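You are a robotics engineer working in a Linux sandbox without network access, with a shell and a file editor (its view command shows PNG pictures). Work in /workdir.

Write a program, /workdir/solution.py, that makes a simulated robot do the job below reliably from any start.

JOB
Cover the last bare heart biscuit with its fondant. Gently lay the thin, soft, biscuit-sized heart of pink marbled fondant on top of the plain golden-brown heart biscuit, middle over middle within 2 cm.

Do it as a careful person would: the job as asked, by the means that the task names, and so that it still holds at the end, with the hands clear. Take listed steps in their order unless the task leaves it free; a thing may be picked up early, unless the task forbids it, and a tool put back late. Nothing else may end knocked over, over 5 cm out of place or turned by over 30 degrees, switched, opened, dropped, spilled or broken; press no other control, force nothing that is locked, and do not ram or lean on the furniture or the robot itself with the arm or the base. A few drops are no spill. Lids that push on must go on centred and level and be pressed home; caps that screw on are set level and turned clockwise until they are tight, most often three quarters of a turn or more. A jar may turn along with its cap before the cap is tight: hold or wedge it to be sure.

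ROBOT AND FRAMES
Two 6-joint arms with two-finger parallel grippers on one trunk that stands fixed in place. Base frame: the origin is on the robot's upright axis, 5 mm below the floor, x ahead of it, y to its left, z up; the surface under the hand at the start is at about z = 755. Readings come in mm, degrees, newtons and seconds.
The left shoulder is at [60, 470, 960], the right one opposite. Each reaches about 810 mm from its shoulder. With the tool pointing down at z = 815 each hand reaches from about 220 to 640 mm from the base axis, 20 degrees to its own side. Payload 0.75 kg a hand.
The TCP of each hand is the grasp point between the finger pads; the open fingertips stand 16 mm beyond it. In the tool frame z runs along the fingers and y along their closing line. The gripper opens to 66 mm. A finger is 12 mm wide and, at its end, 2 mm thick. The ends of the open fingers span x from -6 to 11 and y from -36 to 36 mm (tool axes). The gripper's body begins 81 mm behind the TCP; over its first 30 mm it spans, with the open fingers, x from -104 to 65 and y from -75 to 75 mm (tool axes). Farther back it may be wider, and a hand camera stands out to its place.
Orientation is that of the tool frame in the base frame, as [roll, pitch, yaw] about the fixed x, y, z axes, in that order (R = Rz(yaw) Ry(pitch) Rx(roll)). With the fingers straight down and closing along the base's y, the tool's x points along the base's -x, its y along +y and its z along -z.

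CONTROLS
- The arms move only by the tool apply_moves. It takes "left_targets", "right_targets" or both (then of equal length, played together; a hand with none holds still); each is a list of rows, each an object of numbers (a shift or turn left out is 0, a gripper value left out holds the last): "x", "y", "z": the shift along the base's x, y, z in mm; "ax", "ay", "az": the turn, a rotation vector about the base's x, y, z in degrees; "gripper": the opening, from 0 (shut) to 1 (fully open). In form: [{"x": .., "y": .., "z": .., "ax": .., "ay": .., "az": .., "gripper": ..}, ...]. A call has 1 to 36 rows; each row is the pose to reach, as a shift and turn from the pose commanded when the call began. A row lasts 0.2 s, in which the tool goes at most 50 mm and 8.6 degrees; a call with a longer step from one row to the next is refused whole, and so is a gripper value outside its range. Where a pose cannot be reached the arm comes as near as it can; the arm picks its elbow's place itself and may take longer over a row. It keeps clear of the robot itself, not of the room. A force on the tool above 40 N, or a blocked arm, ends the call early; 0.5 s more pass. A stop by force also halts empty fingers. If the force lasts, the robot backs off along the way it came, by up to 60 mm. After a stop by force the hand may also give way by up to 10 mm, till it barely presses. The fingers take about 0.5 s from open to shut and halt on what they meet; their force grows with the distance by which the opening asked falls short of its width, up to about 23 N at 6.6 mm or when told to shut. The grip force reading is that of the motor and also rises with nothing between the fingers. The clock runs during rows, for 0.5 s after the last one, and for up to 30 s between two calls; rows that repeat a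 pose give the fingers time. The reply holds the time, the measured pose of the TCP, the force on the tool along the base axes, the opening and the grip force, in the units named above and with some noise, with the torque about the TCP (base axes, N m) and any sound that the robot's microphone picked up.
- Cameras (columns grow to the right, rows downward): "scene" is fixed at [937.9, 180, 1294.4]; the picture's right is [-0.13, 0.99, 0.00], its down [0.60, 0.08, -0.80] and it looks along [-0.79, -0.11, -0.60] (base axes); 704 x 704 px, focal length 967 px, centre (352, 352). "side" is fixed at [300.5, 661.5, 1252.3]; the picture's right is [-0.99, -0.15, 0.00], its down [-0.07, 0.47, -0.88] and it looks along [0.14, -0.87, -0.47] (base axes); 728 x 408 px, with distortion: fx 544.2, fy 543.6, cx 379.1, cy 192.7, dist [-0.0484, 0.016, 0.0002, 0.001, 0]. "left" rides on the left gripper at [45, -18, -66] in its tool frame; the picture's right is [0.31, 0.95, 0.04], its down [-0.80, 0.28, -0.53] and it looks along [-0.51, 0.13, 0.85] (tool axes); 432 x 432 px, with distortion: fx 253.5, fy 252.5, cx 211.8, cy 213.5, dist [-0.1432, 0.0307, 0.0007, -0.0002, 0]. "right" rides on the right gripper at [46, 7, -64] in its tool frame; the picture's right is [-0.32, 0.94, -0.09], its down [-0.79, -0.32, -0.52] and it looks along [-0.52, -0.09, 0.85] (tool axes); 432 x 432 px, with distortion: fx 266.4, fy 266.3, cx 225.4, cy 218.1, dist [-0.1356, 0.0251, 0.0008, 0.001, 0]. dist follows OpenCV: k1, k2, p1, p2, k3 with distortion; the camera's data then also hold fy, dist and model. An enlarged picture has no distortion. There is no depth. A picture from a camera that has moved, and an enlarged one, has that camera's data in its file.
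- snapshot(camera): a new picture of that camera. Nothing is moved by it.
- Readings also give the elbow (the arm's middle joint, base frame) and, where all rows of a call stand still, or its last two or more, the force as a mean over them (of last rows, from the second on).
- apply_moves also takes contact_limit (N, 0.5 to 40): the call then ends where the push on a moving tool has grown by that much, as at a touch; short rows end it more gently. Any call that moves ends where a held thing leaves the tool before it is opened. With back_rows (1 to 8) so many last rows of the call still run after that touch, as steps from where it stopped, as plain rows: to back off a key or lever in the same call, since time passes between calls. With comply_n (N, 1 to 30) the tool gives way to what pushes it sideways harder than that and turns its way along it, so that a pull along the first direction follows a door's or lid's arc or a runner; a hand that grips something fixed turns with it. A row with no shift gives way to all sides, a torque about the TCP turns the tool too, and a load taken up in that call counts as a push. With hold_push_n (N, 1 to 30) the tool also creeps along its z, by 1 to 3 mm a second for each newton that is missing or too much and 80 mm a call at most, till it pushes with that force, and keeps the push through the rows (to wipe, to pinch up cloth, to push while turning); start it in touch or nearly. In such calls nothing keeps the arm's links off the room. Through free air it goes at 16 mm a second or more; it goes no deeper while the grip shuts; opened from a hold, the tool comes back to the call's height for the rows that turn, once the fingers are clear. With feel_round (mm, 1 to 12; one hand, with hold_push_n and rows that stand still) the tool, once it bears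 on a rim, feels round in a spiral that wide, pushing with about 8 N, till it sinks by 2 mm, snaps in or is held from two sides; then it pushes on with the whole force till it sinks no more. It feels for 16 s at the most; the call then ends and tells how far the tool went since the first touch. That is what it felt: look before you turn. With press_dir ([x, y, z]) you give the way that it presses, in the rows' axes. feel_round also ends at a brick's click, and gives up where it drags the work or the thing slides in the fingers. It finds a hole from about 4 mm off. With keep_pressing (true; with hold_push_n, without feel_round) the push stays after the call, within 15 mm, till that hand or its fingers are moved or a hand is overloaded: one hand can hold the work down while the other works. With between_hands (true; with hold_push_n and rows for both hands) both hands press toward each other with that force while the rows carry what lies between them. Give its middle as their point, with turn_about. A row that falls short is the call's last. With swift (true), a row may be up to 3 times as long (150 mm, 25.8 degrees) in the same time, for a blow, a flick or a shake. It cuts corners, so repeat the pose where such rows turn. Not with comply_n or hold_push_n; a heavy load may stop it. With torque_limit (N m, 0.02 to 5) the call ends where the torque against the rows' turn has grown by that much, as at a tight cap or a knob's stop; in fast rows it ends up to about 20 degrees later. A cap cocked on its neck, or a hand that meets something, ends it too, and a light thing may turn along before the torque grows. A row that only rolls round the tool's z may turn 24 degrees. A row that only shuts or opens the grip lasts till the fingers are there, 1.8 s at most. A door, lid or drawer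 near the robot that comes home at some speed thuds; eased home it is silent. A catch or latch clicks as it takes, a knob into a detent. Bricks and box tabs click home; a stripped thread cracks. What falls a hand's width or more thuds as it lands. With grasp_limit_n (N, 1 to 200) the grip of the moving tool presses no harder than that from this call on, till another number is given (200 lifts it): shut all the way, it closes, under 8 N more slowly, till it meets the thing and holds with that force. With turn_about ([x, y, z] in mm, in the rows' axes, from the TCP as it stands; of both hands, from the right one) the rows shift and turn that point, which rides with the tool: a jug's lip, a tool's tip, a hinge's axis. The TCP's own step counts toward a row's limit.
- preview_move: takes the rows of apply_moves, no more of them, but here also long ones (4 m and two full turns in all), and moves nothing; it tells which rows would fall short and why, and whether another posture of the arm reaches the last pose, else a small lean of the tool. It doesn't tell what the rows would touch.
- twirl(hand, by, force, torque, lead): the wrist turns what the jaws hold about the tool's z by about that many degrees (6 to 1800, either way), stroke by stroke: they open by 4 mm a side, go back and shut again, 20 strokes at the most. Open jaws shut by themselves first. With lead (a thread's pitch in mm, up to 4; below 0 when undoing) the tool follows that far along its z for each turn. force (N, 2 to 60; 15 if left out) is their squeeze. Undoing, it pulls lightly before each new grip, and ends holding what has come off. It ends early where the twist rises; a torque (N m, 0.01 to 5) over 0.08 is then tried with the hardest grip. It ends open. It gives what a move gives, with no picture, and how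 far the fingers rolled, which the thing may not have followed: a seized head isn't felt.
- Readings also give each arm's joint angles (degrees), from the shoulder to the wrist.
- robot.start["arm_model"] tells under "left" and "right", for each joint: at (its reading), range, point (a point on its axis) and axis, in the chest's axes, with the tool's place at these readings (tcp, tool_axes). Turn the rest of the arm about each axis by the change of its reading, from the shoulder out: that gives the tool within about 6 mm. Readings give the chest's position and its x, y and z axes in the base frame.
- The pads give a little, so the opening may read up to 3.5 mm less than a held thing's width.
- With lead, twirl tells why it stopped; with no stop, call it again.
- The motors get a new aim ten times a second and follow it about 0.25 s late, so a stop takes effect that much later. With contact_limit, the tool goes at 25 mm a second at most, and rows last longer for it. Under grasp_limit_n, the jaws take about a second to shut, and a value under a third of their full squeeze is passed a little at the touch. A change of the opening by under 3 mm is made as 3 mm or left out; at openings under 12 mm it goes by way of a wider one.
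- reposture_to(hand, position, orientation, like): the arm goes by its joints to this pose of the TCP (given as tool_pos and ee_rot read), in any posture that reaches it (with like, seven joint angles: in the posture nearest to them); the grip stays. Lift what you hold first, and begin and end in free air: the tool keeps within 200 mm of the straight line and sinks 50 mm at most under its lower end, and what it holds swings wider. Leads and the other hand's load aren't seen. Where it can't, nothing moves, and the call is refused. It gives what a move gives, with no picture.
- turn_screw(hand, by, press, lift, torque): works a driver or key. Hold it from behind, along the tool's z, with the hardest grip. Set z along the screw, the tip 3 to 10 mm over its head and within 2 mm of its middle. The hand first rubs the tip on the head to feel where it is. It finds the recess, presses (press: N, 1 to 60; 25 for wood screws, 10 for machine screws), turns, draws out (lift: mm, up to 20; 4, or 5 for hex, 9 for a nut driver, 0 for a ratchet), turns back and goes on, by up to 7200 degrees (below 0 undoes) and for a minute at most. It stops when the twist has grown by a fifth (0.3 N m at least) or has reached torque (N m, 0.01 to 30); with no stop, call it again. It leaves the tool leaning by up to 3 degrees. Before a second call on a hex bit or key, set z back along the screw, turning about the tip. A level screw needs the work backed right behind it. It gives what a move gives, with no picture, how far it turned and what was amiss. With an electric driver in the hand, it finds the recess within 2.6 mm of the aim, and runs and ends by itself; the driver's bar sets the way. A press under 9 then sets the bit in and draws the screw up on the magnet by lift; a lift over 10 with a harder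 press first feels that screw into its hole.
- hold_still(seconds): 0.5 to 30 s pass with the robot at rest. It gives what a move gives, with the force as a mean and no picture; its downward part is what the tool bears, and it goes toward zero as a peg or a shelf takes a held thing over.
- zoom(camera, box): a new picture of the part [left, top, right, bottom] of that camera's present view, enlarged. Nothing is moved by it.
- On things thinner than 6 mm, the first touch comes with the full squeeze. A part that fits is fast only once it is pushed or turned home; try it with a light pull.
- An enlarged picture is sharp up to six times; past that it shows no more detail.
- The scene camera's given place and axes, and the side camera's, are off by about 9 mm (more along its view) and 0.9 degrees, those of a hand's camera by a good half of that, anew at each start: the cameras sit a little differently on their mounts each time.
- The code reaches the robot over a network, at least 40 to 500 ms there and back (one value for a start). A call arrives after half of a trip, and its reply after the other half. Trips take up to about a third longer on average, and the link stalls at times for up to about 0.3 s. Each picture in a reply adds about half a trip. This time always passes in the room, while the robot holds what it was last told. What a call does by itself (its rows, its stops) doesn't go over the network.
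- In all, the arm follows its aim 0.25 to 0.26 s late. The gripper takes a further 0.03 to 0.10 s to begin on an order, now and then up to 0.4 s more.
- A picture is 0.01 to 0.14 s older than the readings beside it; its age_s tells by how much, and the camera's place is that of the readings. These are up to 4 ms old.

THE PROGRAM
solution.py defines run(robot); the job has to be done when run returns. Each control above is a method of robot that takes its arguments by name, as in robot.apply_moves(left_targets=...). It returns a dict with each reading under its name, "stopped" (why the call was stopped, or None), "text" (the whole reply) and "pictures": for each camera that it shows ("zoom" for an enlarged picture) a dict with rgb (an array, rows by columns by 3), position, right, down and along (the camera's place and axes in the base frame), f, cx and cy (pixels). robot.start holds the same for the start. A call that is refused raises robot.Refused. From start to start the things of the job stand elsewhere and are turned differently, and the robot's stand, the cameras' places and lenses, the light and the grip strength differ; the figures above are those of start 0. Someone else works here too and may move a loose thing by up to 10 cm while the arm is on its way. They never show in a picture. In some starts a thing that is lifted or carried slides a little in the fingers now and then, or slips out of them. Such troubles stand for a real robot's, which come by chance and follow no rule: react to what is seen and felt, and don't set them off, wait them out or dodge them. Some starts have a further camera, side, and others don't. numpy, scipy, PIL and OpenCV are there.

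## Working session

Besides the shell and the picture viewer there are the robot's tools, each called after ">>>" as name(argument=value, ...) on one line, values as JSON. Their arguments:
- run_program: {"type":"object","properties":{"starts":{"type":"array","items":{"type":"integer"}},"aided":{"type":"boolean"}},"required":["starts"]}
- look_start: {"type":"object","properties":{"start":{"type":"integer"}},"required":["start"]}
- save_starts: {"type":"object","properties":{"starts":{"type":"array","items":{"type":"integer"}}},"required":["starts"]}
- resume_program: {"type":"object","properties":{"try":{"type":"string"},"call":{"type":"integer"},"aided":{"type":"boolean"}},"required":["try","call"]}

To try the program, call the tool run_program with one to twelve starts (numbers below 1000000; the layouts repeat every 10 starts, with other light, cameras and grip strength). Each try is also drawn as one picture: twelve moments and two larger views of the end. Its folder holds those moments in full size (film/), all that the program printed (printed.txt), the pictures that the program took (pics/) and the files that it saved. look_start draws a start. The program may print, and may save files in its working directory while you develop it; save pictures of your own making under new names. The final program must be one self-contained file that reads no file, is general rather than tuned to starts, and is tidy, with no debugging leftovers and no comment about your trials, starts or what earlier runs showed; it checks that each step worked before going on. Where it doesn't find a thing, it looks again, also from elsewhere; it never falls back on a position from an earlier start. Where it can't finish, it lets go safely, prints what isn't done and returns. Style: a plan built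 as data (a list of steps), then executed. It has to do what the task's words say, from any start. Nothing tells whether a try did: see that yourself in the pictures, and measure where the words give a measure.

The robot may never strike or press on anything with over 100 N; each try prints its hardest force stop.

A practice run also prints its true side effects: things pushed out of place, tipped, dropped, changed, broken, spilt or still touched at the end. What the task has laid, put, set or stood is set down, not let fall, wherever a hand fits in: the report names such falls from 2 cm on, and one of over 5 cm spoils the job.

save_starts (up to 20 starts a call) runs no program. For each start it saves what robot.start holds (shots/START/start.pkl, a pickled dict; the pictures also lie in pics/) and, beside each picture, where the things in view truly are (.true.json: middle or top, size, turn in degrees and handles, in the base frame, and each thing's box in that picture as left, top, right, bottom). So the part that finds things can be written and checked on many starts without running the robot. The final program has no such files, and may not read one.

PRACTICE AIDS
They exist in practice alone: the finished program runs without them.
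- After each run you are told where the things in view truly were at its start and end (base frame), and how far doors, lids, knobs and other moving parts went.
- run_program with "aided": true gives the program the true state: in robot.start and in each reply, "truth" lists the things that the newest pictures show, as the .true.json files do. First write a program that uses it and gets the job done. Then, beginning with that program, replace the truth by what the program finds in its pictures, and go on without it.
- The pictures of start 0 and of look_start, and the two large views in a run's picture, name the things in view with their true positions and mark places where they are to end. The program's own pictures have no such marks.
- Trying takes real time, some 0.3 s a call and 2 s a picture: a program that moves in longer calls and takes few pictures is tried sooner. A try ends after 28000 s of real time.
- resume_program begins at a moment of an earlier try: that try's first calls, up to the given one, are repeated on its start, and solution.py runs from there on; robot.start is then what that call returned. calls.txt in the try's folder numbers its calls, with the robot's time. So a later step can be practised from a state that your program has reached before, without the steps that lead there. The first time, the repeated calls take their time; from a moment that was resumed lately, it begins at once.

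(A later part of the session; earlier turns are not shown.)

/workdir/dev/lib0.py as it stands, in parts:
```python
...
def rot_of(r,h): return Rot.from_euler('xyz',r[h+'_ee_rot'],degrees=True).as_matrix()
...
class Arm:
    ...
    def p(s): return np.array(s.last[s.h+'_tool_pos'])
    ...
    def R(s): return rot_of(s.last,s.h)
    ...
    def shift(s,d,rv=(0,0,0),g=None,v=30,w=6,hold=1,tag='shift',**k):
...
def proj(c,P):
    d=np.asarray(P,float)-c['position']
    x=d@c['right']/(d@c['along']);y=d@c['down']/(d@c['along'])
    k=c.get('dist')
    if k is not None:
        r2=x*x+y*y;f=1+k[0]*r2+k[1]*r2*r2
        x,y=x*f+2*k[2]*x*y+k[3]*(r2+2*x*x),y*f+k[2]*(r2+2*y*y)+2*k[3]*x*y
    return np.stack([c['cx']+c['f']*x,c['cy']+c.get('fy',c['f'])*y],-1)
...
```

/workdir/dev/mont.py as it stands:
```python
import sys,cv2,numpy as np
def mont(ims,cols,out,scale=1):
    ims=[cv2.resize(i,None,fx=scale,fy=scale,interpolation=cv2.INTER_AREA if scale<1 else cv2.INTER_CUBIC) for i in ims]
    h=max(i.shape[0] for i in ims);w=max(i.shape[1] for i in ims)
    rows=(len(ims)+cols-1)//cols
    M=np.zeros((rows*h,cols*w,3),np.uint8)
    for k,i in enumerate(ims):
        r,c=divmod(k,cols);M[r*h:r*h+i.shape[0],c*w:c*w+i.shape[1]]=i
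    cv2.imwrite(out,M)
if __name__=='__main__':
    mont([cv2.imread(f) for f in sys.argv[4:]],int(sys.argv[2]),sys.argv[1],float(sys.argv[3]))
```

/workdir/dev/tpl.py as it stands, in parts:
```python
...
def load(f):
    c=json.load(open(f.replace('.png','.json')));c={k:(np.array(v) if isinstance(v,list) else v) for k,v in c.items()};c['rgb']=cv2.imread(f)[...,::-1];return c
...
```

```bash
cd /workdir; cat > dev/fing.py <<'E'
import json,pickle,glob,sys,cv2
import numpy as np
sys.path.insert(0,'dev')
from mont import mont
from lib0 import proj,rot_of
np.set_printoptions(precision=1,suppress=True,linewidth=200)
ims=[]
for i in range(0,8):
  s=pickle.load(open(f'shots/{i}/start.pkl','rb'))
  for h in('left','right'):
    c=s['pictures'][h];R=rot_of(s,h);p=np.array(s[h+'_tool_pos'])
    print(i,h,(c['position']-p)@R,np.round(c['along']@R*100),np.round(c['right']@R*100),c['f'],c['rgb'].shape)
    for sg in(-1,1):
        uv=proj(c,p+R@[4,33*sg,16])
        im=cv2.getRectSubPix(np.ascontiguousarray(c['rgb'][...,::-1]),(100,100),(float(uv[0]),float(uv[1])+15))
        im=(255*(im/255.)**.5).astype(np.uint8)
        im=cv2.resize(im,None,fx=2,fy=2);cv2.circle(im,(100,70),2,(0,0,255));ims.append(im)
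mont(ims,8,'dev/m.png')
E
python3 dev/fing.py
```

```text
0 left [ 44.6 -19.6 -66.9] [-51.  13.  85.] [31. 95.  3.] 253.5 (432, 432, 3)
0 right [ 47.3   8.1 -65.1] [-52.  -9.  85.] [-32.  94.  -9.] 266.4 (432, 432, 3)
1 left [ 45.9  -9.8 -64.5] [-60.  16.  78.] [22. 98. -3.] 285.3 (432, 432, 3)
1 right [ 48.9   6.3 -65.6] [-56. -16.  82.] [-27.  96.   0.] 259.1 (432, 432, 3)
2 left [ 53.4 -21.5 -67.9] [-64.  18.  75.] [25. 97. -1.] 252.4 (432, 432, 3)
2 right [ 49.1  18.8 -67.1] [-54. -20.  82.] [-21.  97.  10.] 237.3 (432, 432, 3)
3 left [ 51.5  -8.6 -64. ] [-61.  19.  77.] [26. 97. -3.] 253.9 (432, 432, 3)
3 right [ 52.7  19.8 -70.1] [-57. -19.  80.] [-20.  98.   9.] 272.9 (432, 432, 3)
4 left [ 49.1 -13.7 -65.7] [-59.  21.  78.] [26. 96. -6.] 215.8 (432, 432, 3)
4 right [ 52.6  19.7 -69.3] [-63. -14.  76.] [-17.  98.   4.] 250.8 (432, 432, 3)
5 left [ 54.5 -10.8 -67. ] [-53.  18.  83.] [20. 98. -8.] 271.8 (432, 432, 3)
5 right [ 54.4  11.1 -68.8] [-55. -12.  83.] [-27.  96.  -4.] 243.6 (432, 432, 3)
6 left [ 45.2 -14.5 -65.5] [-59.  11.  80.] [27. 96.  7.] 222.9 (432, 432, 3)
6 right [ 55.7  14.2 -68.4] [-53. -12.  84.] [-18.  98.   2.] 229.5 (432, 432, 3)
7 left [ 44.9  -9.9 -63.7] [-58.  18.  80.] [29. 96. -0.] 228.7 (432, 432, 3)
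7 right [ 48.6  18.7 -69.3] [-55. -19.  82.] [-20.  98.   9.] 234.2 (432, 432, 3)
```

View /workdir/dev/m.png

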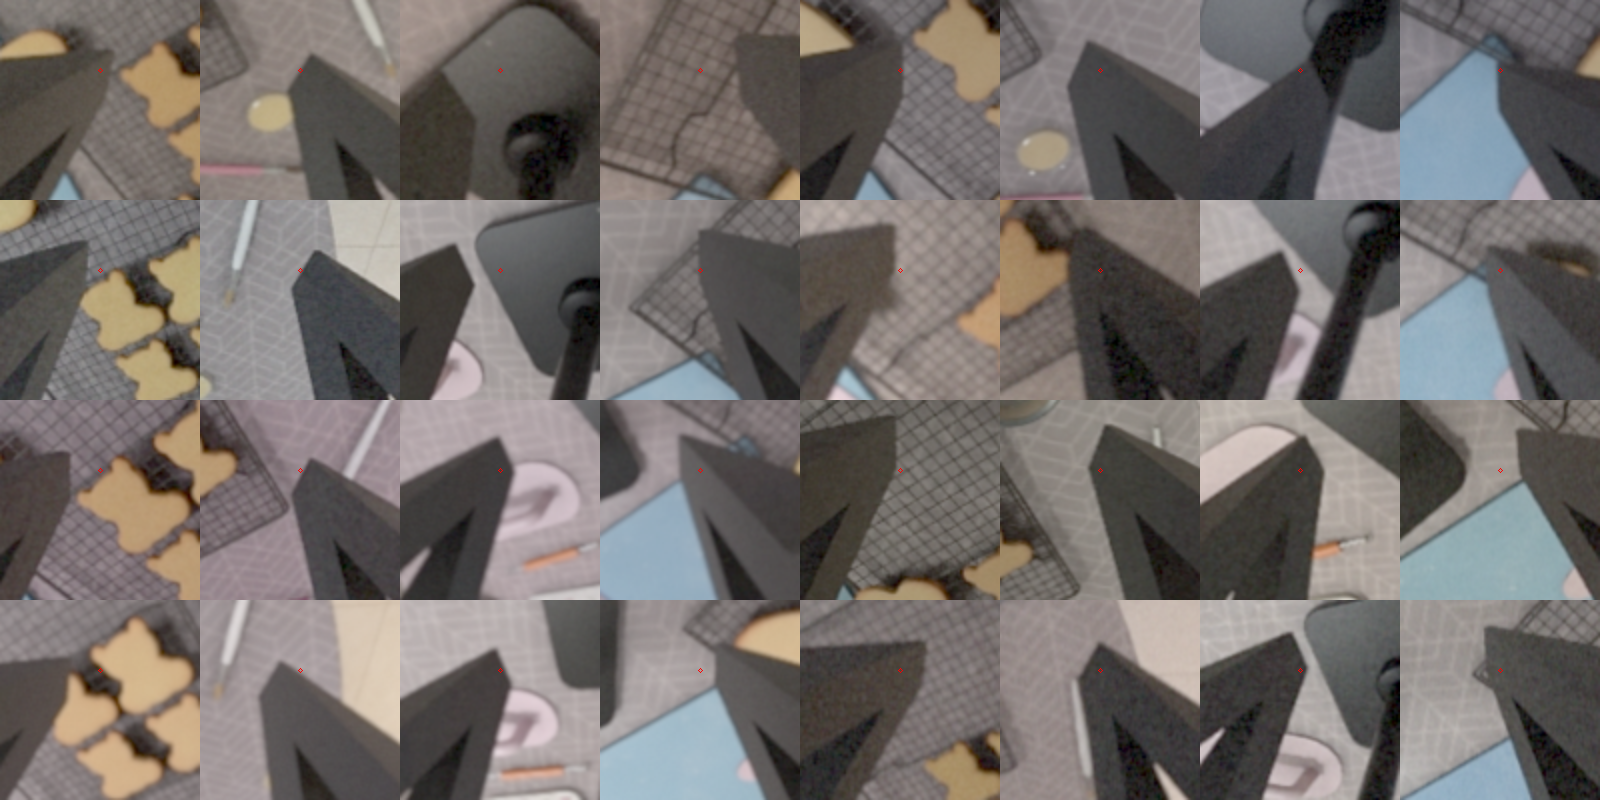

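```bash
cd /workdir; cat > dev/fing2.py <<'E'
import json,pickle,glob,sys,cv2,time
import numpy as np
from scipy.ndimage import map_coordinates
from scipy.optimize import minimize
sys.path.insert(0,'dev')
from mont import mont
from lib0 import proj,rot_of
np.set_printoptions(precision=2,suppress=True,linewidth=200)
D=[]
for i in range(20):
  s=pickle.load(open(f'shots/{i}/start.pkl','rb'))
  for h in('left','right'):
    c=dict(s['pictures'][h]);R=rot_of(s,h);p=np.array(s[h+'_tool_pos'])
    c['position']=(c['position']-p)@R
    for k in('right','down','along'):c[k]=c[k]@R
    c['L']=np.log(cv2.GaussianBlur(c['rgb'].mean(2),(0,0),1.2)+10);c['w']=s[h+'_width'];D.append(c)
def model(m,w):
    xa,ya,xb,yb,xc,xd,zt=m;P=[];T=[]
    for s in(-1,1):
        V=np.array([[xa,w/2+ya,zt-20],[xb,w/2+yb,zt],[xb,w/2,zt],[xc,w/2,zt],[xd,w/2,zt-20]])*[1,s,1]
        for a,b,n in((0,1,14),(2,3,8),(3,4,14)):
            t=(np.arange(n)+.5)[:,None]/n;P.append(V[a]+t*(V[b]-V[a]));T.append(np.tile(s*(V[b]-V[a]),(n,1)))
    return np.vstack(P),np.vstack(T)
def score(c,m,offs,gap=2.):
    P,T=model(m,c['w']);t=proj(c,P+.01*T)-proj(c,P);t/=np.linalg.norm(t,axis=1)[:,None];n=t[:,::-1]*[-1,1]
    uv=proj(c,P+offs[:,None]);f=lambda q:map_coordinates(c['L'],[q[...,1],q[...,0]],order=1,mode='nearest')
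    return np.tanh((f(uv+gap*n)-f(uv-gap*n))/.5).mean(1)
def calib(c,m):
    g=np.stack(np.meshgrid(np.arange(-12,12.1,1),np.arange(-12,12.1,1),np.arange(-16,16.1,2)),-1).reshape(-1,3)@np.array([c['right'],c['down'],c['along']])
    o=g[score(c,m,g,3).argmax()];return refine(c,m,o)
def refine(c,m,o):
    r=minimize(lambda o:-score(c,m,o[None])[0],o,method='Nelder-Mead',options=dict(initial_simplex=o+np.vstack([np.zeros(3),np.eye(3)]),xatol=.05,fatol=1e-3));return r.x,-r.fun
m=np.array([14,7,7,1,-1,-9,16.])
print(score(D[2],m,np.zeros((1,3))))
O=[calib(c,m)[0] for c in D]
for it in range(8):
    r=minimize(lambda x:-np.mean([score(c,np.r_[x,m[6]],o[None],2.5 if it<3 else 2)[0] for c,o in zip(D,O)]),m[:6],method='Nelder-Mead',options=dict(initial_simplex=m[:6]+np.vstack([np.zeros(6),np.eye(6)]),xatol=.05,fatol=1e-3))
    m[:6]=r.x
    res=[calib(c,m) if it in(0,2) else refine(c,m,o) for c,o in zip(D,O)];O=np.array([x[0] for x in res]);mu=np.median(O,0)
    m[[0,2,4,5]]+=mu[0];O[:,0]-=mu[0]
    print(m,mu,O.std(0),-r.fun)
ims=[]
for c in D:
    t=time.time();o,s=calib(c,m);print(o,round(s,2),end='; ')
    im=(255*(c['rgb'][...,::-1]/255.)**.5).astype(np.uint8).copy()
    for q in proj(c,model(m,c['w'])[0]+o):cv2.circle(im,tuple(np.round(q).astype(int)),1,(0,0,255),-1)
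    ims.append(im[100:290,20:412])
print(time.time()-t)
mont(ims[:20],4,'dev/m.png')
E
python3 dev/fing2.py
```

```text
[0.4]
[13.65  8.94  8.58  2.52 -1.97 -4.55 16.  ] [ 1.3  -0.02 -0.01] [4.36 3.19 6.04] 0.8576520368396228
[12.99 10.11  8.62  2.09 -1.83 -4.41 16.  ] [-0.09 -0.02  0.19] [4.38 3.19 6.02] 0.8715431412686883
[12.85 10.22  8.5   2.17 -1.69 -4.34 16.  ] [-0.03 -0.01  0.33] [4.38 3.2  6.02] 0.8731697648436182
[12.69 10.33  8.41  2.13 -1.58 -4.42 16.  ] [-0.09  0.01  0.45] [4.38 3.2  6.02] 0.8522568784370111
[12.68 10.32  8.4   2.13 -1.54 -4.36 16.  ] [0.01 0.02 0.49] [4.38 3.19 6.04] 0.8524965102179195
[12.67 10.34  8.39  2.13 -1.52 -4.35 16.  ] [-0.    0.02  0.49] [4.38 3.2  6.04] 0.8525784192202014
[12.63 10.33  8.36  2.15 -1.54 -4.34 16.  ] [-0.03  0.02  0.54] [4.38 3.2  6.04] 0.8525985510424409
[12.63 10.32  8.34  2.2  -1.51 -4.36 16.  ] [-0.01  0.01  0.54] [4.38 3.2  6.04] 0.852616521256173
[-1.61  1.32  2.34] 0.75; [  6.84   0.32 -15.98] 0.75; [-2.64 -1.35  5.83] 0.84; [-6.6   1.58  6.59] 0.75; [ 2.4  -2.07 -4.  ] 0.91; [ 7.3  -1.27 -8.23] 0.81; [-0.24 -3.53  7.76] 0.78; [-0.09 -1.78 -0.52] 0.78; [ 2.79 -3.47 -8.45] 0.83; [-1.72 -2.34  9.24] 0.9; [ 4.22 -1.48  2.43] 0.91; [2.46 4.32 0.93] 0.93; [-3.5  -5.92 -1.5 ] 0.9; [ 2.4   2.73 -2.86] 0.95; [-3.12  1.45 10.69] 0.92; [ 1.89 -1.56  6.56] 0.92; [4.86 4.21 0.79] 0.78; [ 2.3  -0.09 -3.08] 0.97; [-0.68 -4.61 -7.21] 0.93; [ 0.15  2.96 -3.33] 0.77; [ 7.83 -4.14 -6.31] 0.85; [-2.89  0.15  2.89] 0.84; [-7.73 -2.19  4.87] 0.84; [ 7.02 -0.48 -2.04] 0.82; [-2.59  0.19  5.43] 0.77; [-9.54  1.11 13.21] 0.74; [ 1.5   0.65 -0.56] 0.84; [-3.81  4.43  2.27] 0.85; [-1.24  0.17 -0.81] 0.88; [-0.74  2.39  3.4 ] 0.86; [ 5.04 -8.16 -1.87] 0.92; [ 3.94  0.21 -4.04] 0.88; [-6.79  0.11  4.33] 0.86; [1.53 1.05 6.22] 0.9; [-0.87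 -4.24 -4.03] 0.8; [-10.28   7.38  10.2 ] 0.8; [-0.56 -4.34  0.27] 0.9; [ 3.84  3.62 -8.6 ] 0.96; [ 2.18 -5.85 -2.27] 0.91; [ 1.82 -1.81  3.01] 0.82; 0.07651162147521973
```

View /workdir/dev/m.png

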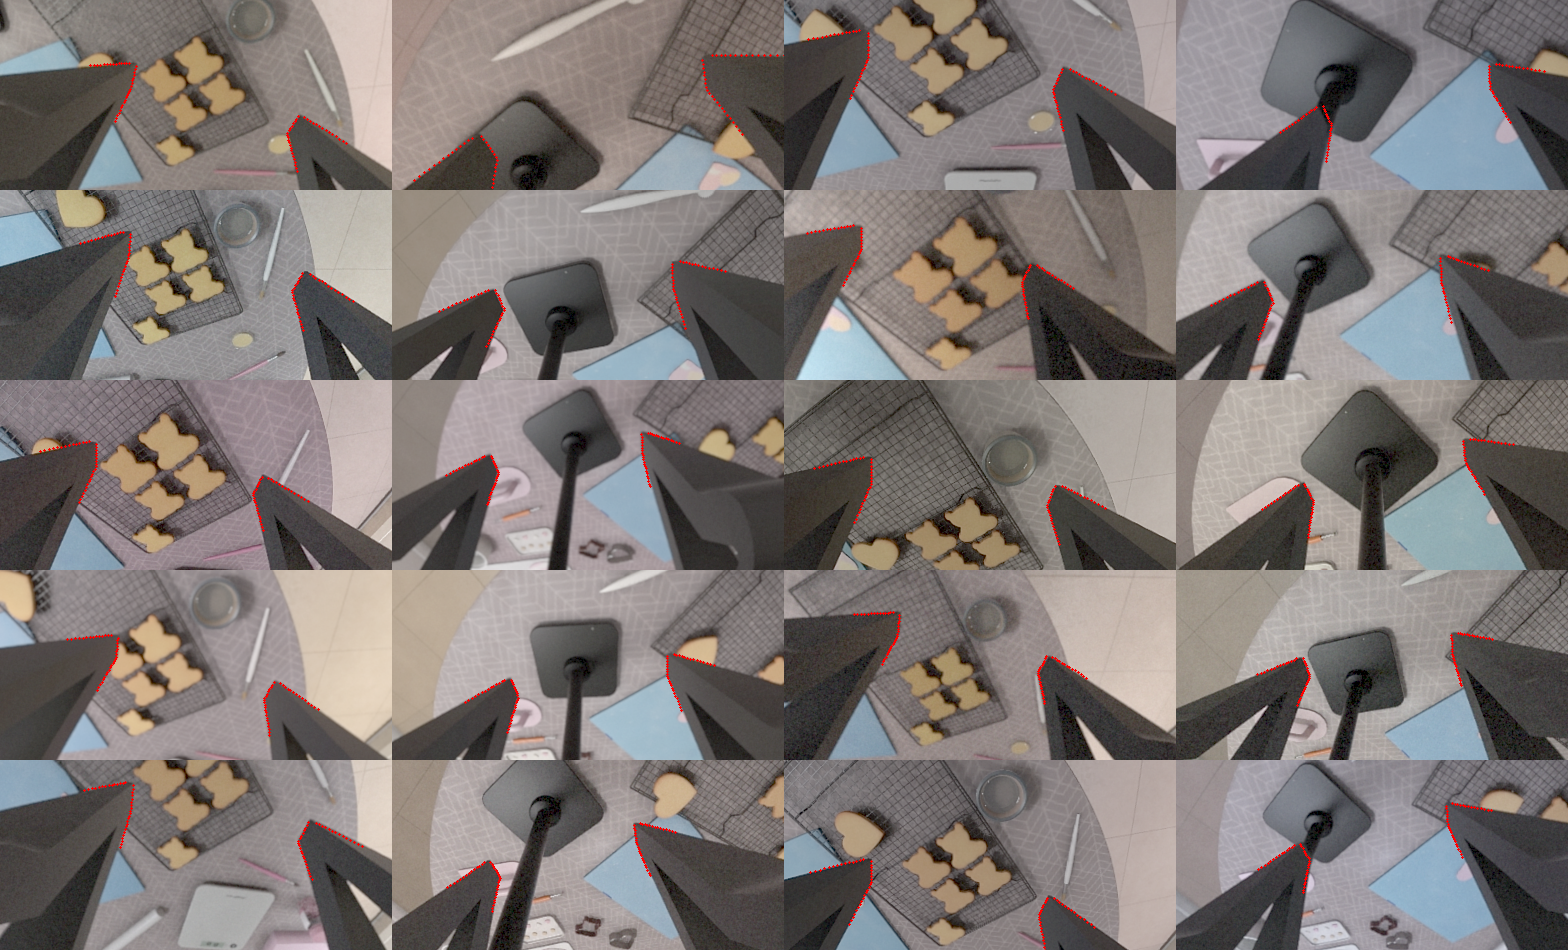

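```bash
cd /workdir; cat > dev/p1_vision.py <<'E'
"""Lay the fondant heart on the bare heart biscuit, outline over outline."""
from dataclasses import dataclass

import cv2
import numpy as np
from scipy import ndimage
from scipy.optimize import least_squares, minimize
from scipy.spatial import ConvexHull
from scipy.spatial.transform import Rotation

UP = np.array([0.0, 0.0, 1.0])
TABLE_Z = 752.0
TIP = np.array([7.0, 0.0, 16.0])


def turn(axis, degrees):
    return Rotation.from_rotvec(np.multiply(axis, degrees), degrees=True).as_matrix()


def rotvec(matrix):
    return Rotation.from_matrix(matrix).as_rotvec(degrees=True)


def wrap(degrees):
    return (degrees + 180.0) % 360.0 - 180.0


def bearing(vector):
    return np.degrees(np.arctan2(vector[..., 1], vector[..., 0]))


def disc(radius):
    size = 2 * max(1, int(round(radius))) + 1
    return cv2.getStructuringElement(cv2.MORPH_ELLIPSE, (size, size))


def grown(mask, radius):
    return cv2.dilate(mask.astype(np.uint8), disc(radius)) > 0


def opened(mask, radius):
    return cv2.morphologyEx(mask.astype(np.uint8), cv2.MORPH_OPEN, disc(radius)) > 0


@dataclass(frozen=True)
class Shape:
    """A flat heart: its radii about its middle, every 10 degrees from its point."""
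    name: str
    radii: tuple
    thickness: float
    rough_top: float

    def outside(self, x, y):
        """Signed distance of points from the outline."""
        radii = np.array(self.radii + self.radii[:1])
        place = np.degrees(np.arctan2(y, x)) % 360.0 / 10.0
        radius = np.interp(place, np.arange(37), radii)
        slope = np.interp(place, np.arange(36) + 0.5, np.abs(np.diff(radii))) / np.radians(10.0)
        return (np.hypot(x, y) - radius) * radius / np.hypot(radius, slope)


FONDANT = Shape("fondant", (34.1,31.3,27.5,25.3,24.4,24.2,24.6,25.7,27.5,29.7,31.9,33.3,33.7,32.6,30.4,27.4,23.6,19.3,16.6,19.3,23.6,27.4,30.4,32.6,33.7,33.3,31.9,29.7,27.5,25.7,24.6,24.2,24.4,25.3,27.5,31.3), 2.5, TABLE_Z + 9.0)
BISCUIT = Shape("biscuit", tuple(1.06*r for r in (33.3,30.2,27.9,26.2,25.6,25.1,25.5,26.5,27.5,28.9,30.3,31.3,32.2,31.8,30.7,28.4,25.4,21.1,18.2,21.1,25.4,28.4,30.7,31.8,32.2,31.3,30.3,28.9,27.5,26.5,25.5,25.1,25.6,26.2,27.9,30.2)), 4.0, TABLE_Z + 23.0)


@dataclass
class Heart:
    """A heart as seen: middle of its top, bearing of its point, its normal, and how well it fits."""
    middle: np.ndarray
    yaw: float
    normal: np.ndarray
    seen: float
    agree: float
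    rms: float = 0


class View:
    """A picture with its camera."""

    def __init__(self, picture):
        self.rgb = picture["rgb"]
        self.position = np.array(picture["position"], float)
        self.axes = np.array([picture[key] for key in ("right", "down", "along")], float)
        self.focal = np.array([picture["f"], picture.get("fy", picture["f"])])
        self.centre = np.array([picture["cx"], picture["cy"]])
        self.dist = np.zeros(5) if picture.get("dist") is None else np.array(picture["dist"])
        self.screens = []
        self.neutral = 0.0

    def slopes(self, points):
        local = (np.asarray(points) - self.position) @ self.axes.T
        return local[..., :2] / np.maximum(local[..., 2:], 1.0)

    def project(self, points):
        x, y = np.moveaxis(np.clip(self.slopes(points), -1.6, 1.6), -1, 0)
        k1, k2, p1, p2, k3 = self.dist
        r2 = x * x + y * y
        gain = 1 + r2 * (k1 + r2 * (k2 + r2 * k3))
        bent = [x * gain + 2 * p1 * x * y + p2 * (r2 + 2 * x * x),
                y * gain + 2 * p2 * x * y + p1 * (r2 + 2 * y * y)]
        return np.stack(bent, -1) * self.focal + self.centre


class TopView:
    """A picture redrawn on a level plane, as warmth (log red over blue) and log brightness."""

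    def __init__(self, view, middle, half, cell):
        self.view, self.cell = view, cell
        steps = np.arange(-half, half, cell)
        self.points = np.stack(np.meshgrid(steps, steps, 0.0), -1)[:, :, 0] + middle
        pixels = view.project(self.points).astype(np.float32)
        self.visible = ((pixels >= 1) & (pixels <= np.array(view.rgb.shape[1::-1]) - 2)).all(-1)
        slopes = view.slopes(self.points)
        for corners in view.screens:
            behind = np.ones_like(self.visible)
            for side in ConvexHull(view.slopes(corners)).equations:
                behind &= slopes @ side[:2] + side[2] < 0.015
            self.visible &= ~behind
        smooth = cv2.GaussianBlur(view.rgb.astype(np.float32), (0, 0), 0.8)
        logs = np.log(cv2.remap(smooth, pixels, None, cv2.INTER_LINEAR) + 6.0)
        self.warmth = logs[..., 0] - logs[..., 2] - view.neutral
        self.light = logs.mean(-1)
        self.blue = opened(self.visible & (self.warmth < -0.27), 0.8 / cell)
        self.golden = opened(self.visible & (self.warmth > 0.33), 1.5 / cell)

    def on_board(self):
        """What lies within the blue board's outline and isn't blue."""
        board = np.zeros(self.blue.shape, np.uint8)
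        labels, _ = ndimage.label(self.blue)
        broad = np.unique(labels[opened(self.blue, 7 / self.cell)])
        if len(broad):
            cells = cv2.findNonZero(np.isin(labels, broad).astype(np.uint8))
            cv2.fillConvexPoly(board, cv2.convexHull(cells), 1)
        return opened((board > 0) & self.visible & ~self.blue, 1.0 / self.cell)

    def outlines(self, mask, true_edge):
        """The middle and the edge points of each biscuit-sized patch; patches that touch are parted."""
        mask = ndimage.binary_fill_holes(mask)
        depth = cv2.distanceTransform(mask.astype(np.uint8), cv2.DIST_L2, 5) * self.cell
        cores, count = ndimage.label(depth > 11.0)
        if not count:
            return
        away, nearest = ndimage.distance_transform_edt(cores == 0, return_indices=True)
        owner = cores[tuple(nearest)] * (mask & (away * self.cell < 22.0))
        edge = mask & ~ndimage.binary_erosion(mask) & true_edge & ~grown(~self.visible, 2 / self.cell)
        for index in range(1, count + 1):
            patch = owner == index
            rim = self.points[patch & edge]
            if patch.sum() * self.cell ** 2 < 6000 and len(rim) * self.cell > 50:
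                yield self.points[patch].mean(0), rim[::max(1, len(rim) // 200)]


def fit_heart(shape, eye, middle, rim, slack):
    """The pose of a heart whose silhouette, seen from eye, has these rim points.

    slack is how far the height (mm) and the level (degrees) may be from those of the points.
    """
    rays = rim - eye

    def faces(pose):
        frame = turn([pose[4], pose[5], 0.0], 1.0) @ turn(UP, pose[3])
        origin, local = (eye - pose[:3]) @ frame, rays @ frame
        return [(origin + local * ((z - origin[2]) / local[:, 2:])).T[:2] for z in (0.0, -shape.thickness)]

    def misses(pose):
        return np.minimum(*(shape.outside(*face) for face in faces(pose)))

    def residuals(pose, scale):
        miss = misses(pose)
        prior = np.array([pose[2] - middle[2], pose[4], pose[5]]) / [slack[0], slack[1], slack[1]]
        return np.r_[miss / np.sqrt(1 + (miss / scale) ** 2) / np.sqrt(len(miss)), 0.1 * prior]

    starts = sorted((np.r_[middle, yaw, 0.0, 0.0] for yaw in range(0, 360, 20)),
                    key=lambda pose: np.std(misses(pose)))
    rough = min((least_squares(residuals, pose, args=(4.0,), max_nfev=15) for pose in starts[:6]),
                key=lambda fit: fit.cost)
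    pose = least_squares(residuals, rough.x, args=(1.0,), max_nfev=30).x
    close = np.abs(misses(pose)) < 1.2
    sectors = np.unique(bearing(faces(pose)[0].T[close]) // 10)
    return Heart(pose[:3], wrap(pose[3]), turn([pose[4], pose[5], 0.0], 1.0) @ UP,
                 len(sectors) / 36.0, close.mean(), np.sqrt(np.mean(misses(pose)[close]**2)))


def candidates(top, shape):
    if shape is FONDANT:
        return top.outlines(top.on_board(), grown(top.blue, 1.5 / top.cell))
    return top.outlines(top.golden, top.visible)


def find_heart(top, shape, slack=(6.0, 0.7), least_seen=0.6):
    """The patch that is this heart, or None."""
    fits = [fit_heart(shape, top.view.position, middle, rim, slack) for middle, rim in candidates(top, shape)]
    good = [fit for fit in fits if fit.seen >= least_seen and fit.agree >= 0.75]
    return max(good, key=lambda fit: fit.seen * fit.agree, default=None)


def finger_corners(side, width, back):
    """The corners of a finger's section (tool frame), so far back from its end."""
    front, rear, thick = 8.3 + 0.215 * back, -1.5 - 0.143 * back, 2.2 + 0.405 * back
    inner, outer, z = side * width / 2, side * (width / 2 + thick), TIP[2] - back
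    return np.array([[front, outer, z], [front, inner, z], [rear, inner, z], [rear, outer, z]])


def camera_error(view, tcp, rotation, width):
    """How far a hand's camera sits from its given place (tool frame), from where it sees the open fingers."""
    points, ways = [], []
    for side in (-1, 1):
        end, root = finger_corners(side, width, 0.0), finger_corners(side, width, 20.0)
        for first, last, count in ((root[0], end[0], 14), (end[1], end[2], 8), (end[2], root[2], 14)):
            points += [first + (last - first) * (i + 0.5) / count for i in range(count)]
            ways += [side * (last - first)] * count
    points, ways = np.array(points) @ rotation.T + tcp, np.array(ways) @ rotation.T
    along = view.project(points + 0.01 * ways) - view.project(points)
    outward = along[:, ::-1] * [-1, 1] / np.linalg.norm(along, axis=1, keepdims=True)
    light = np.log(cv2.GaussianBlur(view.rgb.mean(2), (0, 0), 1.2) + 10.0)

    def contrast(shifts, gap):
        pixels = view.project(points - shifts[:, None])
        beside, within = (ndimage.map_coordinates(light.T, np.moveaxis(pixels + way * outward, -1, 0),
                                                  order=1, mode="nearest") for way in (gap, -gap))
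        return np.tanh(2.0 * (beside - within)).mean(1)

    shifts = np.mgrid[-13:14, -13:14, -26:27:2].reshape(3, -1).T @ view.axes
    rough = shifts[contrast(shifts, 3.0).argmax()]
    fit = minimize(lambda shift: -contrast(shift[None], 2.0)[0], rough, method="Nelder-Mead",
                   options={"initial_simplex": rough + np.eye(4, 3), "xatol": 0.05, "fatol": 1e-3})
    return fit.x @ rotation, -fit.fun
E
cat > dev/t_scene.py <<'E'
import json,pickle,glob,sys,cv2,time
sys.path.insert(0,'dev')
from p1_vision import *
np.set_printoptions(precision=1,suppress=True,linewidth=200)
for i in sorted(int(p.split('/')[1]) for p in glob.glob('shots/*')):
    s=pickle.load(open(f'shots/{i}/start.pkl','rb'))
    T={t['name']:t for t in json.load(open(f'shots/{i}/pics/000_scene.true.json'))['things']}
    for cam in('scene','side'):
        if cam not in s['pictures']:continue
        t=time.time();v=View(s['pictures'][cam]);top=TopView(v,[480,50,TABLE_Z],250,3);v.neutral=np.median(top.warmth[top.visible])
        print(i,cam,round(v.neutral,2),end=' ')
        for sh,n in((FONDANT,'fondant heart'),(BISCUIT,'plain heart biscuit')):
            top=TopView(v,[520,0,sh.rough_top],300,1)
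            fits=sorted([fit_heart(sh,v.position,m,r,(6,.7)) for m,r in candidates(top,sh)],key=lambda f:-f.seen*f.agree)
            if fits:
                f=fits[0];print('|',f.middle-T[n]['centre'],round(f.yaw),'%.2f %.2f'%(f.seen,f.agree),'next %.2f'%max([g.agree for g in fits[1:]],default=0),end=' ')
            else: print('| none',end=' ')
        print('%.1fs'%(time.time()-t))
E
python3 dev/t_scene.py
```

```text
0 scene 0.11 | [ -8.5  10.3 -11.3] -175 1.00 0.93 next 0.00 | [ 7.4 16.2  6.6] -85 1.00 0.93 next 0.56 0.7s
0 side 0.21 | [-3.1 -7.7 -4. ] -175 1.00 1.00 next 0.66 | [-2.4 -0.8 -0.8] -84 0.92 0.82 next 0.39 0.8s
1 scene 0.05 | [-6.2 -8.6 -0.8] -175 1.00 0.95 next 0.00 | [ 5.7 -2.4 20.4] -170 0.83 0.81 next 0.37 0.6s
1 side 0.07 | [-12.5   6.    7.3] -175 0.89 0.68 next 0.52 | [-10.4   6.5   9.1] -161 0.86 0.73 next 0.38 0.9s
2 scene 0.02 | [-11.2  -3.7 -12.6] 177 1.00 0.96 next 0.00 | [-3.5 -2.2  6.7] -26 0.92 0.78 next 0.38 0.7s
2 side 0.16 | [-9.7 17.6 -3.7] 174 0.83 0.68 next 0.00 | [192.  151.9   2.8] 121 0.64 0.44 next 0.50 0.5s
3 scene 0.27 | [-17.7  -4.  -16.8] -175 1.00 0.91 next 0.00 | [-3.4 -0.1  2.8] -148 0.97 0.67 next 0.14 0.5s
3 side 0.15 | [ -7.9 -16.8  -5.3] -180 0.81 0.59 next 0.00 | [  5.2 -17.7   5.7] -153 0.75 0.58 next 0.40 0.4s
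4 scene 0.18 | [  5.3   7.  -12.3] -176 1.00 0.96 next 0.00 | [11.3 -4.5  3.1] -59 1.00 0.96 next 0.46 0.4s
4 side 0.18 | [-13.7  -8.8  -3.2] -175 1.00 0.98 next 0.00 | [ 2.3  4.9 16.1] -54 0.78 0.64 next 0.00 0.3s
5 scene 0.29 | [ 8.5 -8.5 -4.3] 175 1.00 0.98 next 0.00 | [ 14.7 -11.3   5.7] 19 1.00 0.97 next 0.45 0.6s
5 side 0.07 | [-3.3 -8.6 -4.8] 174 0.94 0.89 next 0.00 | [16.6  3.2 16. ] 21 0.64 0.49 next 0.33 0.4s
6 scene 0.25 | [-30.5  10.9 -18.4] 180 1.00 0.98 next 0.00 | [-1.2 12.8  6.3] 138 0.89 0.78 next 0.34 0.4s
6 side 0.13 | [ 6.  10.6 -3.7] 179 1.00 0.97 next 0.00 | [11.8 -9.  22.6] 136 0.92 0.79 next 0.28 0.5s
7 scene 0.05 | [-0.7 -9.3 -1.4] 178 1.00 0.97 next 0.00 | [ 12.3 -11.9  13.8] -22 1.00 0.93 next 0.40 0.6s
7 side 0.09 | [ 0.9  5.7 -3.9] 176 0.97 0.90 next 0.00 | [14.  18.7  8.8] -17 0.64 0.47 next 0.39 0.5s
8 scene 0.16 | [-0.4 11.4 -0.1] -175 1.00 1.00 next 0.00 | [2.4 6.3 9.9] 87 1.00 0.91 next 0.42 0.6s
8 side 0.1 | [-2.   4.6 -0.7] -176 1.00 0.98 next 0.00 | [167.7 220.7   8.5] -24 0.58 0.44 next 0.49 0.4s
9 scene 0.02 | [  8.5 -16.4  -4.7] -178 0.69 0.68 next 0.00 | [ 15.1 -25.7   2.4] 105 0.94 0.84 next 0.39 0.7s
9 side -0.09 | [ -4.    0.6 -11.4] -176 0.92 0.88 next 0.00 | [ 6.   7.6 19.9] 104 1.00 0.94 next 0.18 0.5s
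10 scene 0.15 | [ -6.8   9.9 -13.5] -175 1.00 0.98 next 0.00 | [ 2.4 11.6  2.9] -85 0.97 0.92 next 0.35 0.7s
10 side 0.12 | [  6.8  -0.3 -10.3] -175 1.00 0.97 next 0.00 | [10.5 11.5  3.6] -86 0.75 0.60 next 0.38 0.6s
11 scene 0.02 | [-6.1  0.9 -3.8] -174 1.00 0.99 next 0.00 | [12.3 -7.9 13.7] -168 1.00 0.97 next 0.48 0.6s
11 side 0.17 | [ 5.5 -9.6 -0.7] -178 0.67 0.62 next 0.00 | [22.3 -3.3 13.9] -170 0.67 0.50 next 0.42 0.4s
12 scene 0.09 | [-25.6  22.5 -13.7] 175 1.00 0.98 next 0.00 | [-9.5 17.8  7.7] -30 0.72 0.64 next 0.28 0.4s
12 side 0.16 | [-10.8  -2.5 -18.3] 174 0.97 0.88 next 0.00 | [-1.  12.   2.8] -26 0.72 0.57 next 0.22 0.5s
13 scene 0.21 | [11.1  1.7 -5.2] -175 1.00 0.95 next 0.00 | [12.8 -3.8  2.9] -148 1.00 0.90 next 0.33 0.7s
13 side 0.12 | [-6.  -9.2 -1.5] -174 1.00 0.95 next 0.00 | [ 2.2 -4.7  9.8] -150 0.83 0.74 next 0.17 0.3s
14 scene 0.13 | [-12.7  -0.3 -11.7] -176 0.83 0.85 next 0.00 | [-0.2  4.4  2. ] -56 0.81 0.73 next 0.51 0.7s
14 side 0.11 | [ 0.6 -9.2  6.7] -175 1.00 0.99 next 0.00 | [ 2.6  3.3 11.7] -55 0.75 0.64 next 0.40 0.6s
15 scene 0.18 | [14.   4.4  2.4] 174 1.00 0.99 next 0.00 | [15.2  7.9  8.1] 18 0.83 0.75 next 0.44 0.7s
15 side 0.01 | [7.3 6.4 7.5] 175 0.86 0.80 next 0.00 | [ 4.  13.7  9.6] 21 0.72 0.57 next 0.37 0.6s
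16 scene 0.16 | [  7.  -15.4 -10.3] 179 1.00 0.97 next 0.00 | [ 10.4 -12.1   3.9] 136 0.94 0.88 next 0.39 0.4s
16 side 0.09 | [ -6.4   9.4 -15.1] 178 0.86 0.86 next 0.00 | [-2.  -6.7  7.6] 138 0.94 0.80 next 0.35 0.3s
17 scene 0.18 | [-3.4 10.8 -4.4] 177 1.00 0.98 next 0.00 | [11.3  6.9 14.8] -23 1.00 0.83 next 0.40 0.6s
17 side 0.07 | [-2.4  1.7 -3.9] 175 0.89 0.87 next 0.00 | [10.  12.7  8.1] -18 0.53 0.38 next 0.35 0.5s
18 scene 0.15 | [-20.    8.1   1.4] -174 1.00 0.98 next 0.00 | [-11.9   7.3  14.6] 88 0.92 0.86 next 0.48 0.7s
18 side 0.11 | [-2.4  4.2 -2.6] -175 1.00 0.99 next 0.00 | [-4.1 14.5  7.9] 92 0.94 0.82 next 0.54 0.4s
19 scene 0.14 | [-9.8 -0.3  2.6] -178 1.00 0.98 next 0.00 | [-6.5  1.5 16.1] 103 1.00 0.93 next 0.35 0.6s
19 side 0.03 | [3.  1.5 1.9] -179 0.83 0.87 next 0.00 | [ 5.3 -8.5 15.8] 105 0.89 0.78 next 0.35 0.4s
```

```bash
cd /workdir; cat > dev/p2_arm.py <<'E'


FULL_OPENING = 66.0
SHOULDER, ELBOW, WRIST, ROLL = 1, 2, 4, 5


class Halted(Exception):
    """A move ended early."""


def leaning(azimuth, lean):
    """The tool pointing down and leaning out along azimuth, its closing line level."""
    return turn(UP, azimuth) @ turn([0, -1, 0], lean) @ np.diag([-1.0, 1.0, -1.0])


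class Arm:
    """One arm. Moves are planned for the fingertips, and take up the slack of the soft joints."""

    def __init__(self, robot, hand):
        self.robot, self.hand = robot, hand
        model = robot.start["arm_model"][hand]
        used = [i for i, (low, high) in enumerate(model["range"]) if high > low]
        chest, axes = np.array(robot.start["chest position"]), np.array(robot.start["chest axes"])
        self.home = np.array(model["at"])[used]
        self.limits = np.array(model["range"])[used]
        self.pivots = np.array(model["point"])[used] @ axes + chest
        self.axes = np.array(model["axis"])[used] @ axes
        self.home_tcp = np.array(model["tcp"]) @ axes + chest
        self.home_rotation = Rotation.from_matrix((np.array(model["tool_axes"]) @ axes).T).as_matrix()
        self.slack = np.array([0.3, 2.5, 0.9, 0.3, 0.6, 0.3])
        self.joints = self.home.copy()
        self.read(robot.start)
        self.aim, self.drive = self.joints.copy(), np.zeros(6)
        self.camera_shift, self.neutral = np.zeros(3), 0.0

    def read(self, reply):
        self.tcp = np.array(reply[self.hand + "_tool_pos"])
        self.rotation = Rotation.from_euler("xyz", reply[self.hand + "_ee_rot"], degrees=True).as_matrix()
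        self.tip = self.tcp + self.rotation @ TIP
        self.width = reply[self.hand + "_width"]
        self.force = np.array(reply.get(self.hand + "_mean force", reply[self.hand + "_force"]))
        self.joints = self.inverse(self.tcp, self.rotation, self.joints)

    def forward(self, joints):
        """The TCP, the tool's rotation and the Jacobian at these joint angles."""
        rotation, shift, pivots, axes = np.eye(3), np.zeros(3), [], []
        for pivot, axis, change in zip(self.pivots, self.axes, joints - self.home):
            pivots.append(rotation @ pivot + shift)
            axes.append(rotation @ axis)
            rotation = rotation @ turn(axis, change)
            shift = pivots[-1] - rotation @ pivot
        tcp = rotation @ self.home_tcp + shift
        return tcp, rotation @ self.home_rotation, np.hstack([np.cross(axes, tcp - pivots), axes]).T

    def inverse(self, tcp, rotation, joints):
        weights = np.array([1.0, 1.0, 1.0, 200.0, 200.0, 200.0])
        for _ in range(60):
            at, facing, jacobian = self.forward(joints)
            miss = weights * np.r_[tcp - at, np.radians(rotvec(rotation @ facing.T))]
            if np.linalg.norm(miss) < 0.02:
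                break
            jacobian *= weights[:, None]
            step = np.degrees(np.linalg.solve(jacobian.T @ jacobian + 9.0 * np.eye(6), jacobian.T @ miss))
            joints = joints + step / max(1.0, np.abs(step).max() / 10.0)
        return joints

    def wrist_for(self, tip, rotation):
        length = np.linalg.norm(self.home_tcp - self.pivots[WRIST])
        return tip - rotation @ (TIP + [0.0, 0.0, length])

    def reaches(self, tip, rotation):
        """Whether the pose leaves the elbow bent and the shoulder some way from its end."""
        shoulder, elbow, wrist = self.pivots[[SHOULDER, ELBOW, WRIST]]
        upper, fore = np.linalg.norm(elbow - shoulder), np.linalg.norm(wrist - elbow)

        def upper_arm_angle(to):
            span = np.linalg.norm(to)
            return np.degrees(np.arccos(to[2] / span) - np.arccos((upper ** 2 + span ** 2 - fore ** 2) / (2 * upper * span)))

        wanted = self.wrist_for(tip, rotation) - shoulder
        if np.linalg.norm(wanted) > 0.98 * (upper + fore):
            return False
        angle = self.home[SHOULDER] + upper_arm_angle(wanted) - upper_arm_angle(wrist - shoulder)
        return angle < self.limits[SHOULDER, 1] - 6.0

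    def play(self, aims, opening=None, **options):
        """Command these joint angles, one a row."""
        for first in range(0, len(aims), 36):
            tcp, rotation, _ = self.forward(self.aim)
            rows = []
            for self.aim in aims[first:first + 36]:
                at, facing, _ = self.forward(self.aim)
                change = np.r_[at - tcp, rotvec(facing @ rotation.T)]
                rows.append(dict(zip(("x", "y", "z", "ax", "ay", "az"), change.round(3).tolist())))
                if opening is not None:
                    rows[-1]["gripper"] = opening / FULL_OPENING
            reply = self.robot.apply_moves(**{self.hand + "_targets": rows}, **options)
            self.joints = self.aim.copy()
            self.read(reply)
            if reply["stopped"]:
                self.aim, self.drive = self.joints.copy(), np.zeros(6)
                raise Halted(reply["stopped"])

    def move(self, tip, rotation=None, pace=20.0, opening=None, rest=1):
        """Take the fingertips straight to tip, by about pace mm a row."""
        rotation = self.rotation if rotation is None else rotation
        swing = rotvec(rotation @ self.rotation.T)
        count = int(np.ceil(max(np.linalg.norm(tip - self.tip) / pace, np.linalg.norm(swing) / 4.5, 1)))
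        before, was_driven = self.joints, self.drive
        lag, joints, aims = self.aim - before, before, [self.aim]
        for part in 0.5 - 0.5 * np.cos(np.pi * np.arange(1, count + 1) / count):
            facing = turn(swing, part) @ self.rotation
            ahead = self.inverse(self.tip + part * (tip - self.tip) - facing @ TIP, facing, joints)
            moving = np.abs(ahead - joints) > 0.06
            self.drive = np.where(moving, np.sign(ahead - joints), self.drive)
            joints = np.where(moving, ahead, joints)
            aim = ahead + lag + self.slack * (self.drive - was_driven) / 2
            (at, facing, _), (last_at, last_facing, _) = self.forward(aim), self.forward(aims[-1])
            pieces = int(max(np.linalg.norm(at - last_at) / 45, np.linalg.norm(rotvec(facing @ last_facing.T)) / 8)) + 1
            aims += list(np.linspace(aims[-1], aim, pieces + 1)[1:])
        self.play(aims[1:] + aims[-1:] * rest, opening)

    def grip(self, opening, **options):
        self.play([self.aim] * 3, opening, **options)

    def look(self):
        """A new picture of the hand's camera, with the fingers screened off."""
        view = View(self.robot.snapshot(camera=self.hand)["pictures"][self.hand])
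        view.position += self.rotation @ self.camera_shift
        view.neutral = self.neutral
        for side in (-1, 1):
            corners = np.vstack([finger_corners(side, self.width, back) for back in (0.0, 68.0)])
            view.screens.append(corners @ self.rotation.T + self.tcp)
        return view


def neutral_of(view):
    top = TopView(view, [480, 50, TABLE_Z], 250, 3)
    return np.median(top.warmth[top.visible & (top.light > np.median(top.light[top.visible]) - 0.4)])
E
cat > dev/dbg.py <<'E'

import pickle
def f1(v,n=1): return ' '.join(f'{x:.{n}f}' for x in np.ravel(v))
def truth(r,name):
    for x in r.get('truth') or []:
        if x['name']==name: return x
def zoom_at(robot,cam,P,half=60):
    v=View(robot.start['pictures'][cam])
    u,w=v.project(P);h=half*v.focal[0]/np.linalg.norm(P-v.position)
    H,W=v.rgb.shape[:2];u=np.clip(u,h,W-h);w=np.clip(w,h,H-h)
    r=robot.zoom(camera=cam,box=[int(u-h),int(w-h),int(u+h),int(w+h)])
    z=View(r['pictures']['zoom']);z.neutral=neutral_of(v);z.reply=r
    return z
def pose_for(a,P,lo=0):
    az=bearing(P-a.pivots[1])
    for t in range(lo,60):
        R=leaning(az,t)
        if a.reaches(P,R) and a.reaches(P+45*UP,R): return R,t
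E
cat > dev/e7.py <<'E'
def run(robot):
    a=Arm(robot,'left');b=Arm(robot,'right');data=[]
    tf,tb=truth(robot.start,'fondant heart'),truth(robot.start,'plain heart biscuit')
    F=np.array(tf['centre'][:2]+[tf['top_z']]);B=np.array(tb['centre'])+3*UP
    def keep(v,sh,P,tag): 
        v.reply=None;data.append(dict(view=v.__dict__,shape=sh.name,P=P,tag=tag,tip=a.tip,R=a.rotation,yaw=tb['yaw']))
    keep(zoom_at(robot,'scene',F,62),FONDANT,F,'scene');keep(zoom_at(robot,'scene',B,62),BISCUIT,B,'scene')
    v=View(robot.start['pictures']['left']);a.neutral=neutral_of(v)
    a.camera_shift,s=camera_error(v,a.tcp,a.rotation,a.width);print('cam',f1(a.camera_shift),s,a.neutral)
    b.move(np.array([230,b.tip[1],990]));b.move(np.array([220,-250,990]))
    def go(P,R,**k):
        a.move(P,R,**k);print('  miss',f1(a.tip-P),f1(rotvec(a.rotation@R.T)),'lag',f1(a.aim-a.joints),'Fz',a.force[2])
    def see(sh,P,tag):
        v=a.look();keep(v,sh,P,tag)
        h=find_heart(TopView(v,P,90,.5),sh,(8,3),.4)
        if h: print(tag,'err',f1(h.middle-P),'yaw %.1f'%h.yaw,'n',f1(np.degrees(h.normal[:2])),f1([h.seen,h.agree,h.rms],2),'h %.1f'%((a.tip-h.middle)@h.normal))
        else: print(tag,'none')
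        return h
    R,t=pose_for(a,B);print('tilt',t)
    go(B+70*UP,R,opening=14)
    for roll in(0,80,160,80,-80,-160,-80):
        go(B+40*UP,R@turn(UP,roll))
        if roll and len(data)>2 and any(d['tag']==f'b{roll}' for d in data): continue
        see(BISCUIT,B,f'b{roll}')
    R,t=pose_for(a,F);print('tilt',t)
    go(F+45*UP,R);h=see(FONDANT,F,'f45')
    go(h.middle+22*UP,R,pace=8);h=see(FONDANT,F,'f22') or h
    go(h.middle+8*UP,R,pace=4);h=see(FONDANT,F,'f8') or h
    pickle.dump(data,open('data.pkl','wb'))
E
cat dev/p1_vision.py dev/p2_arm.py dev/dbg.py dev/e7.py > solution.py
```

```text
(no output)
```

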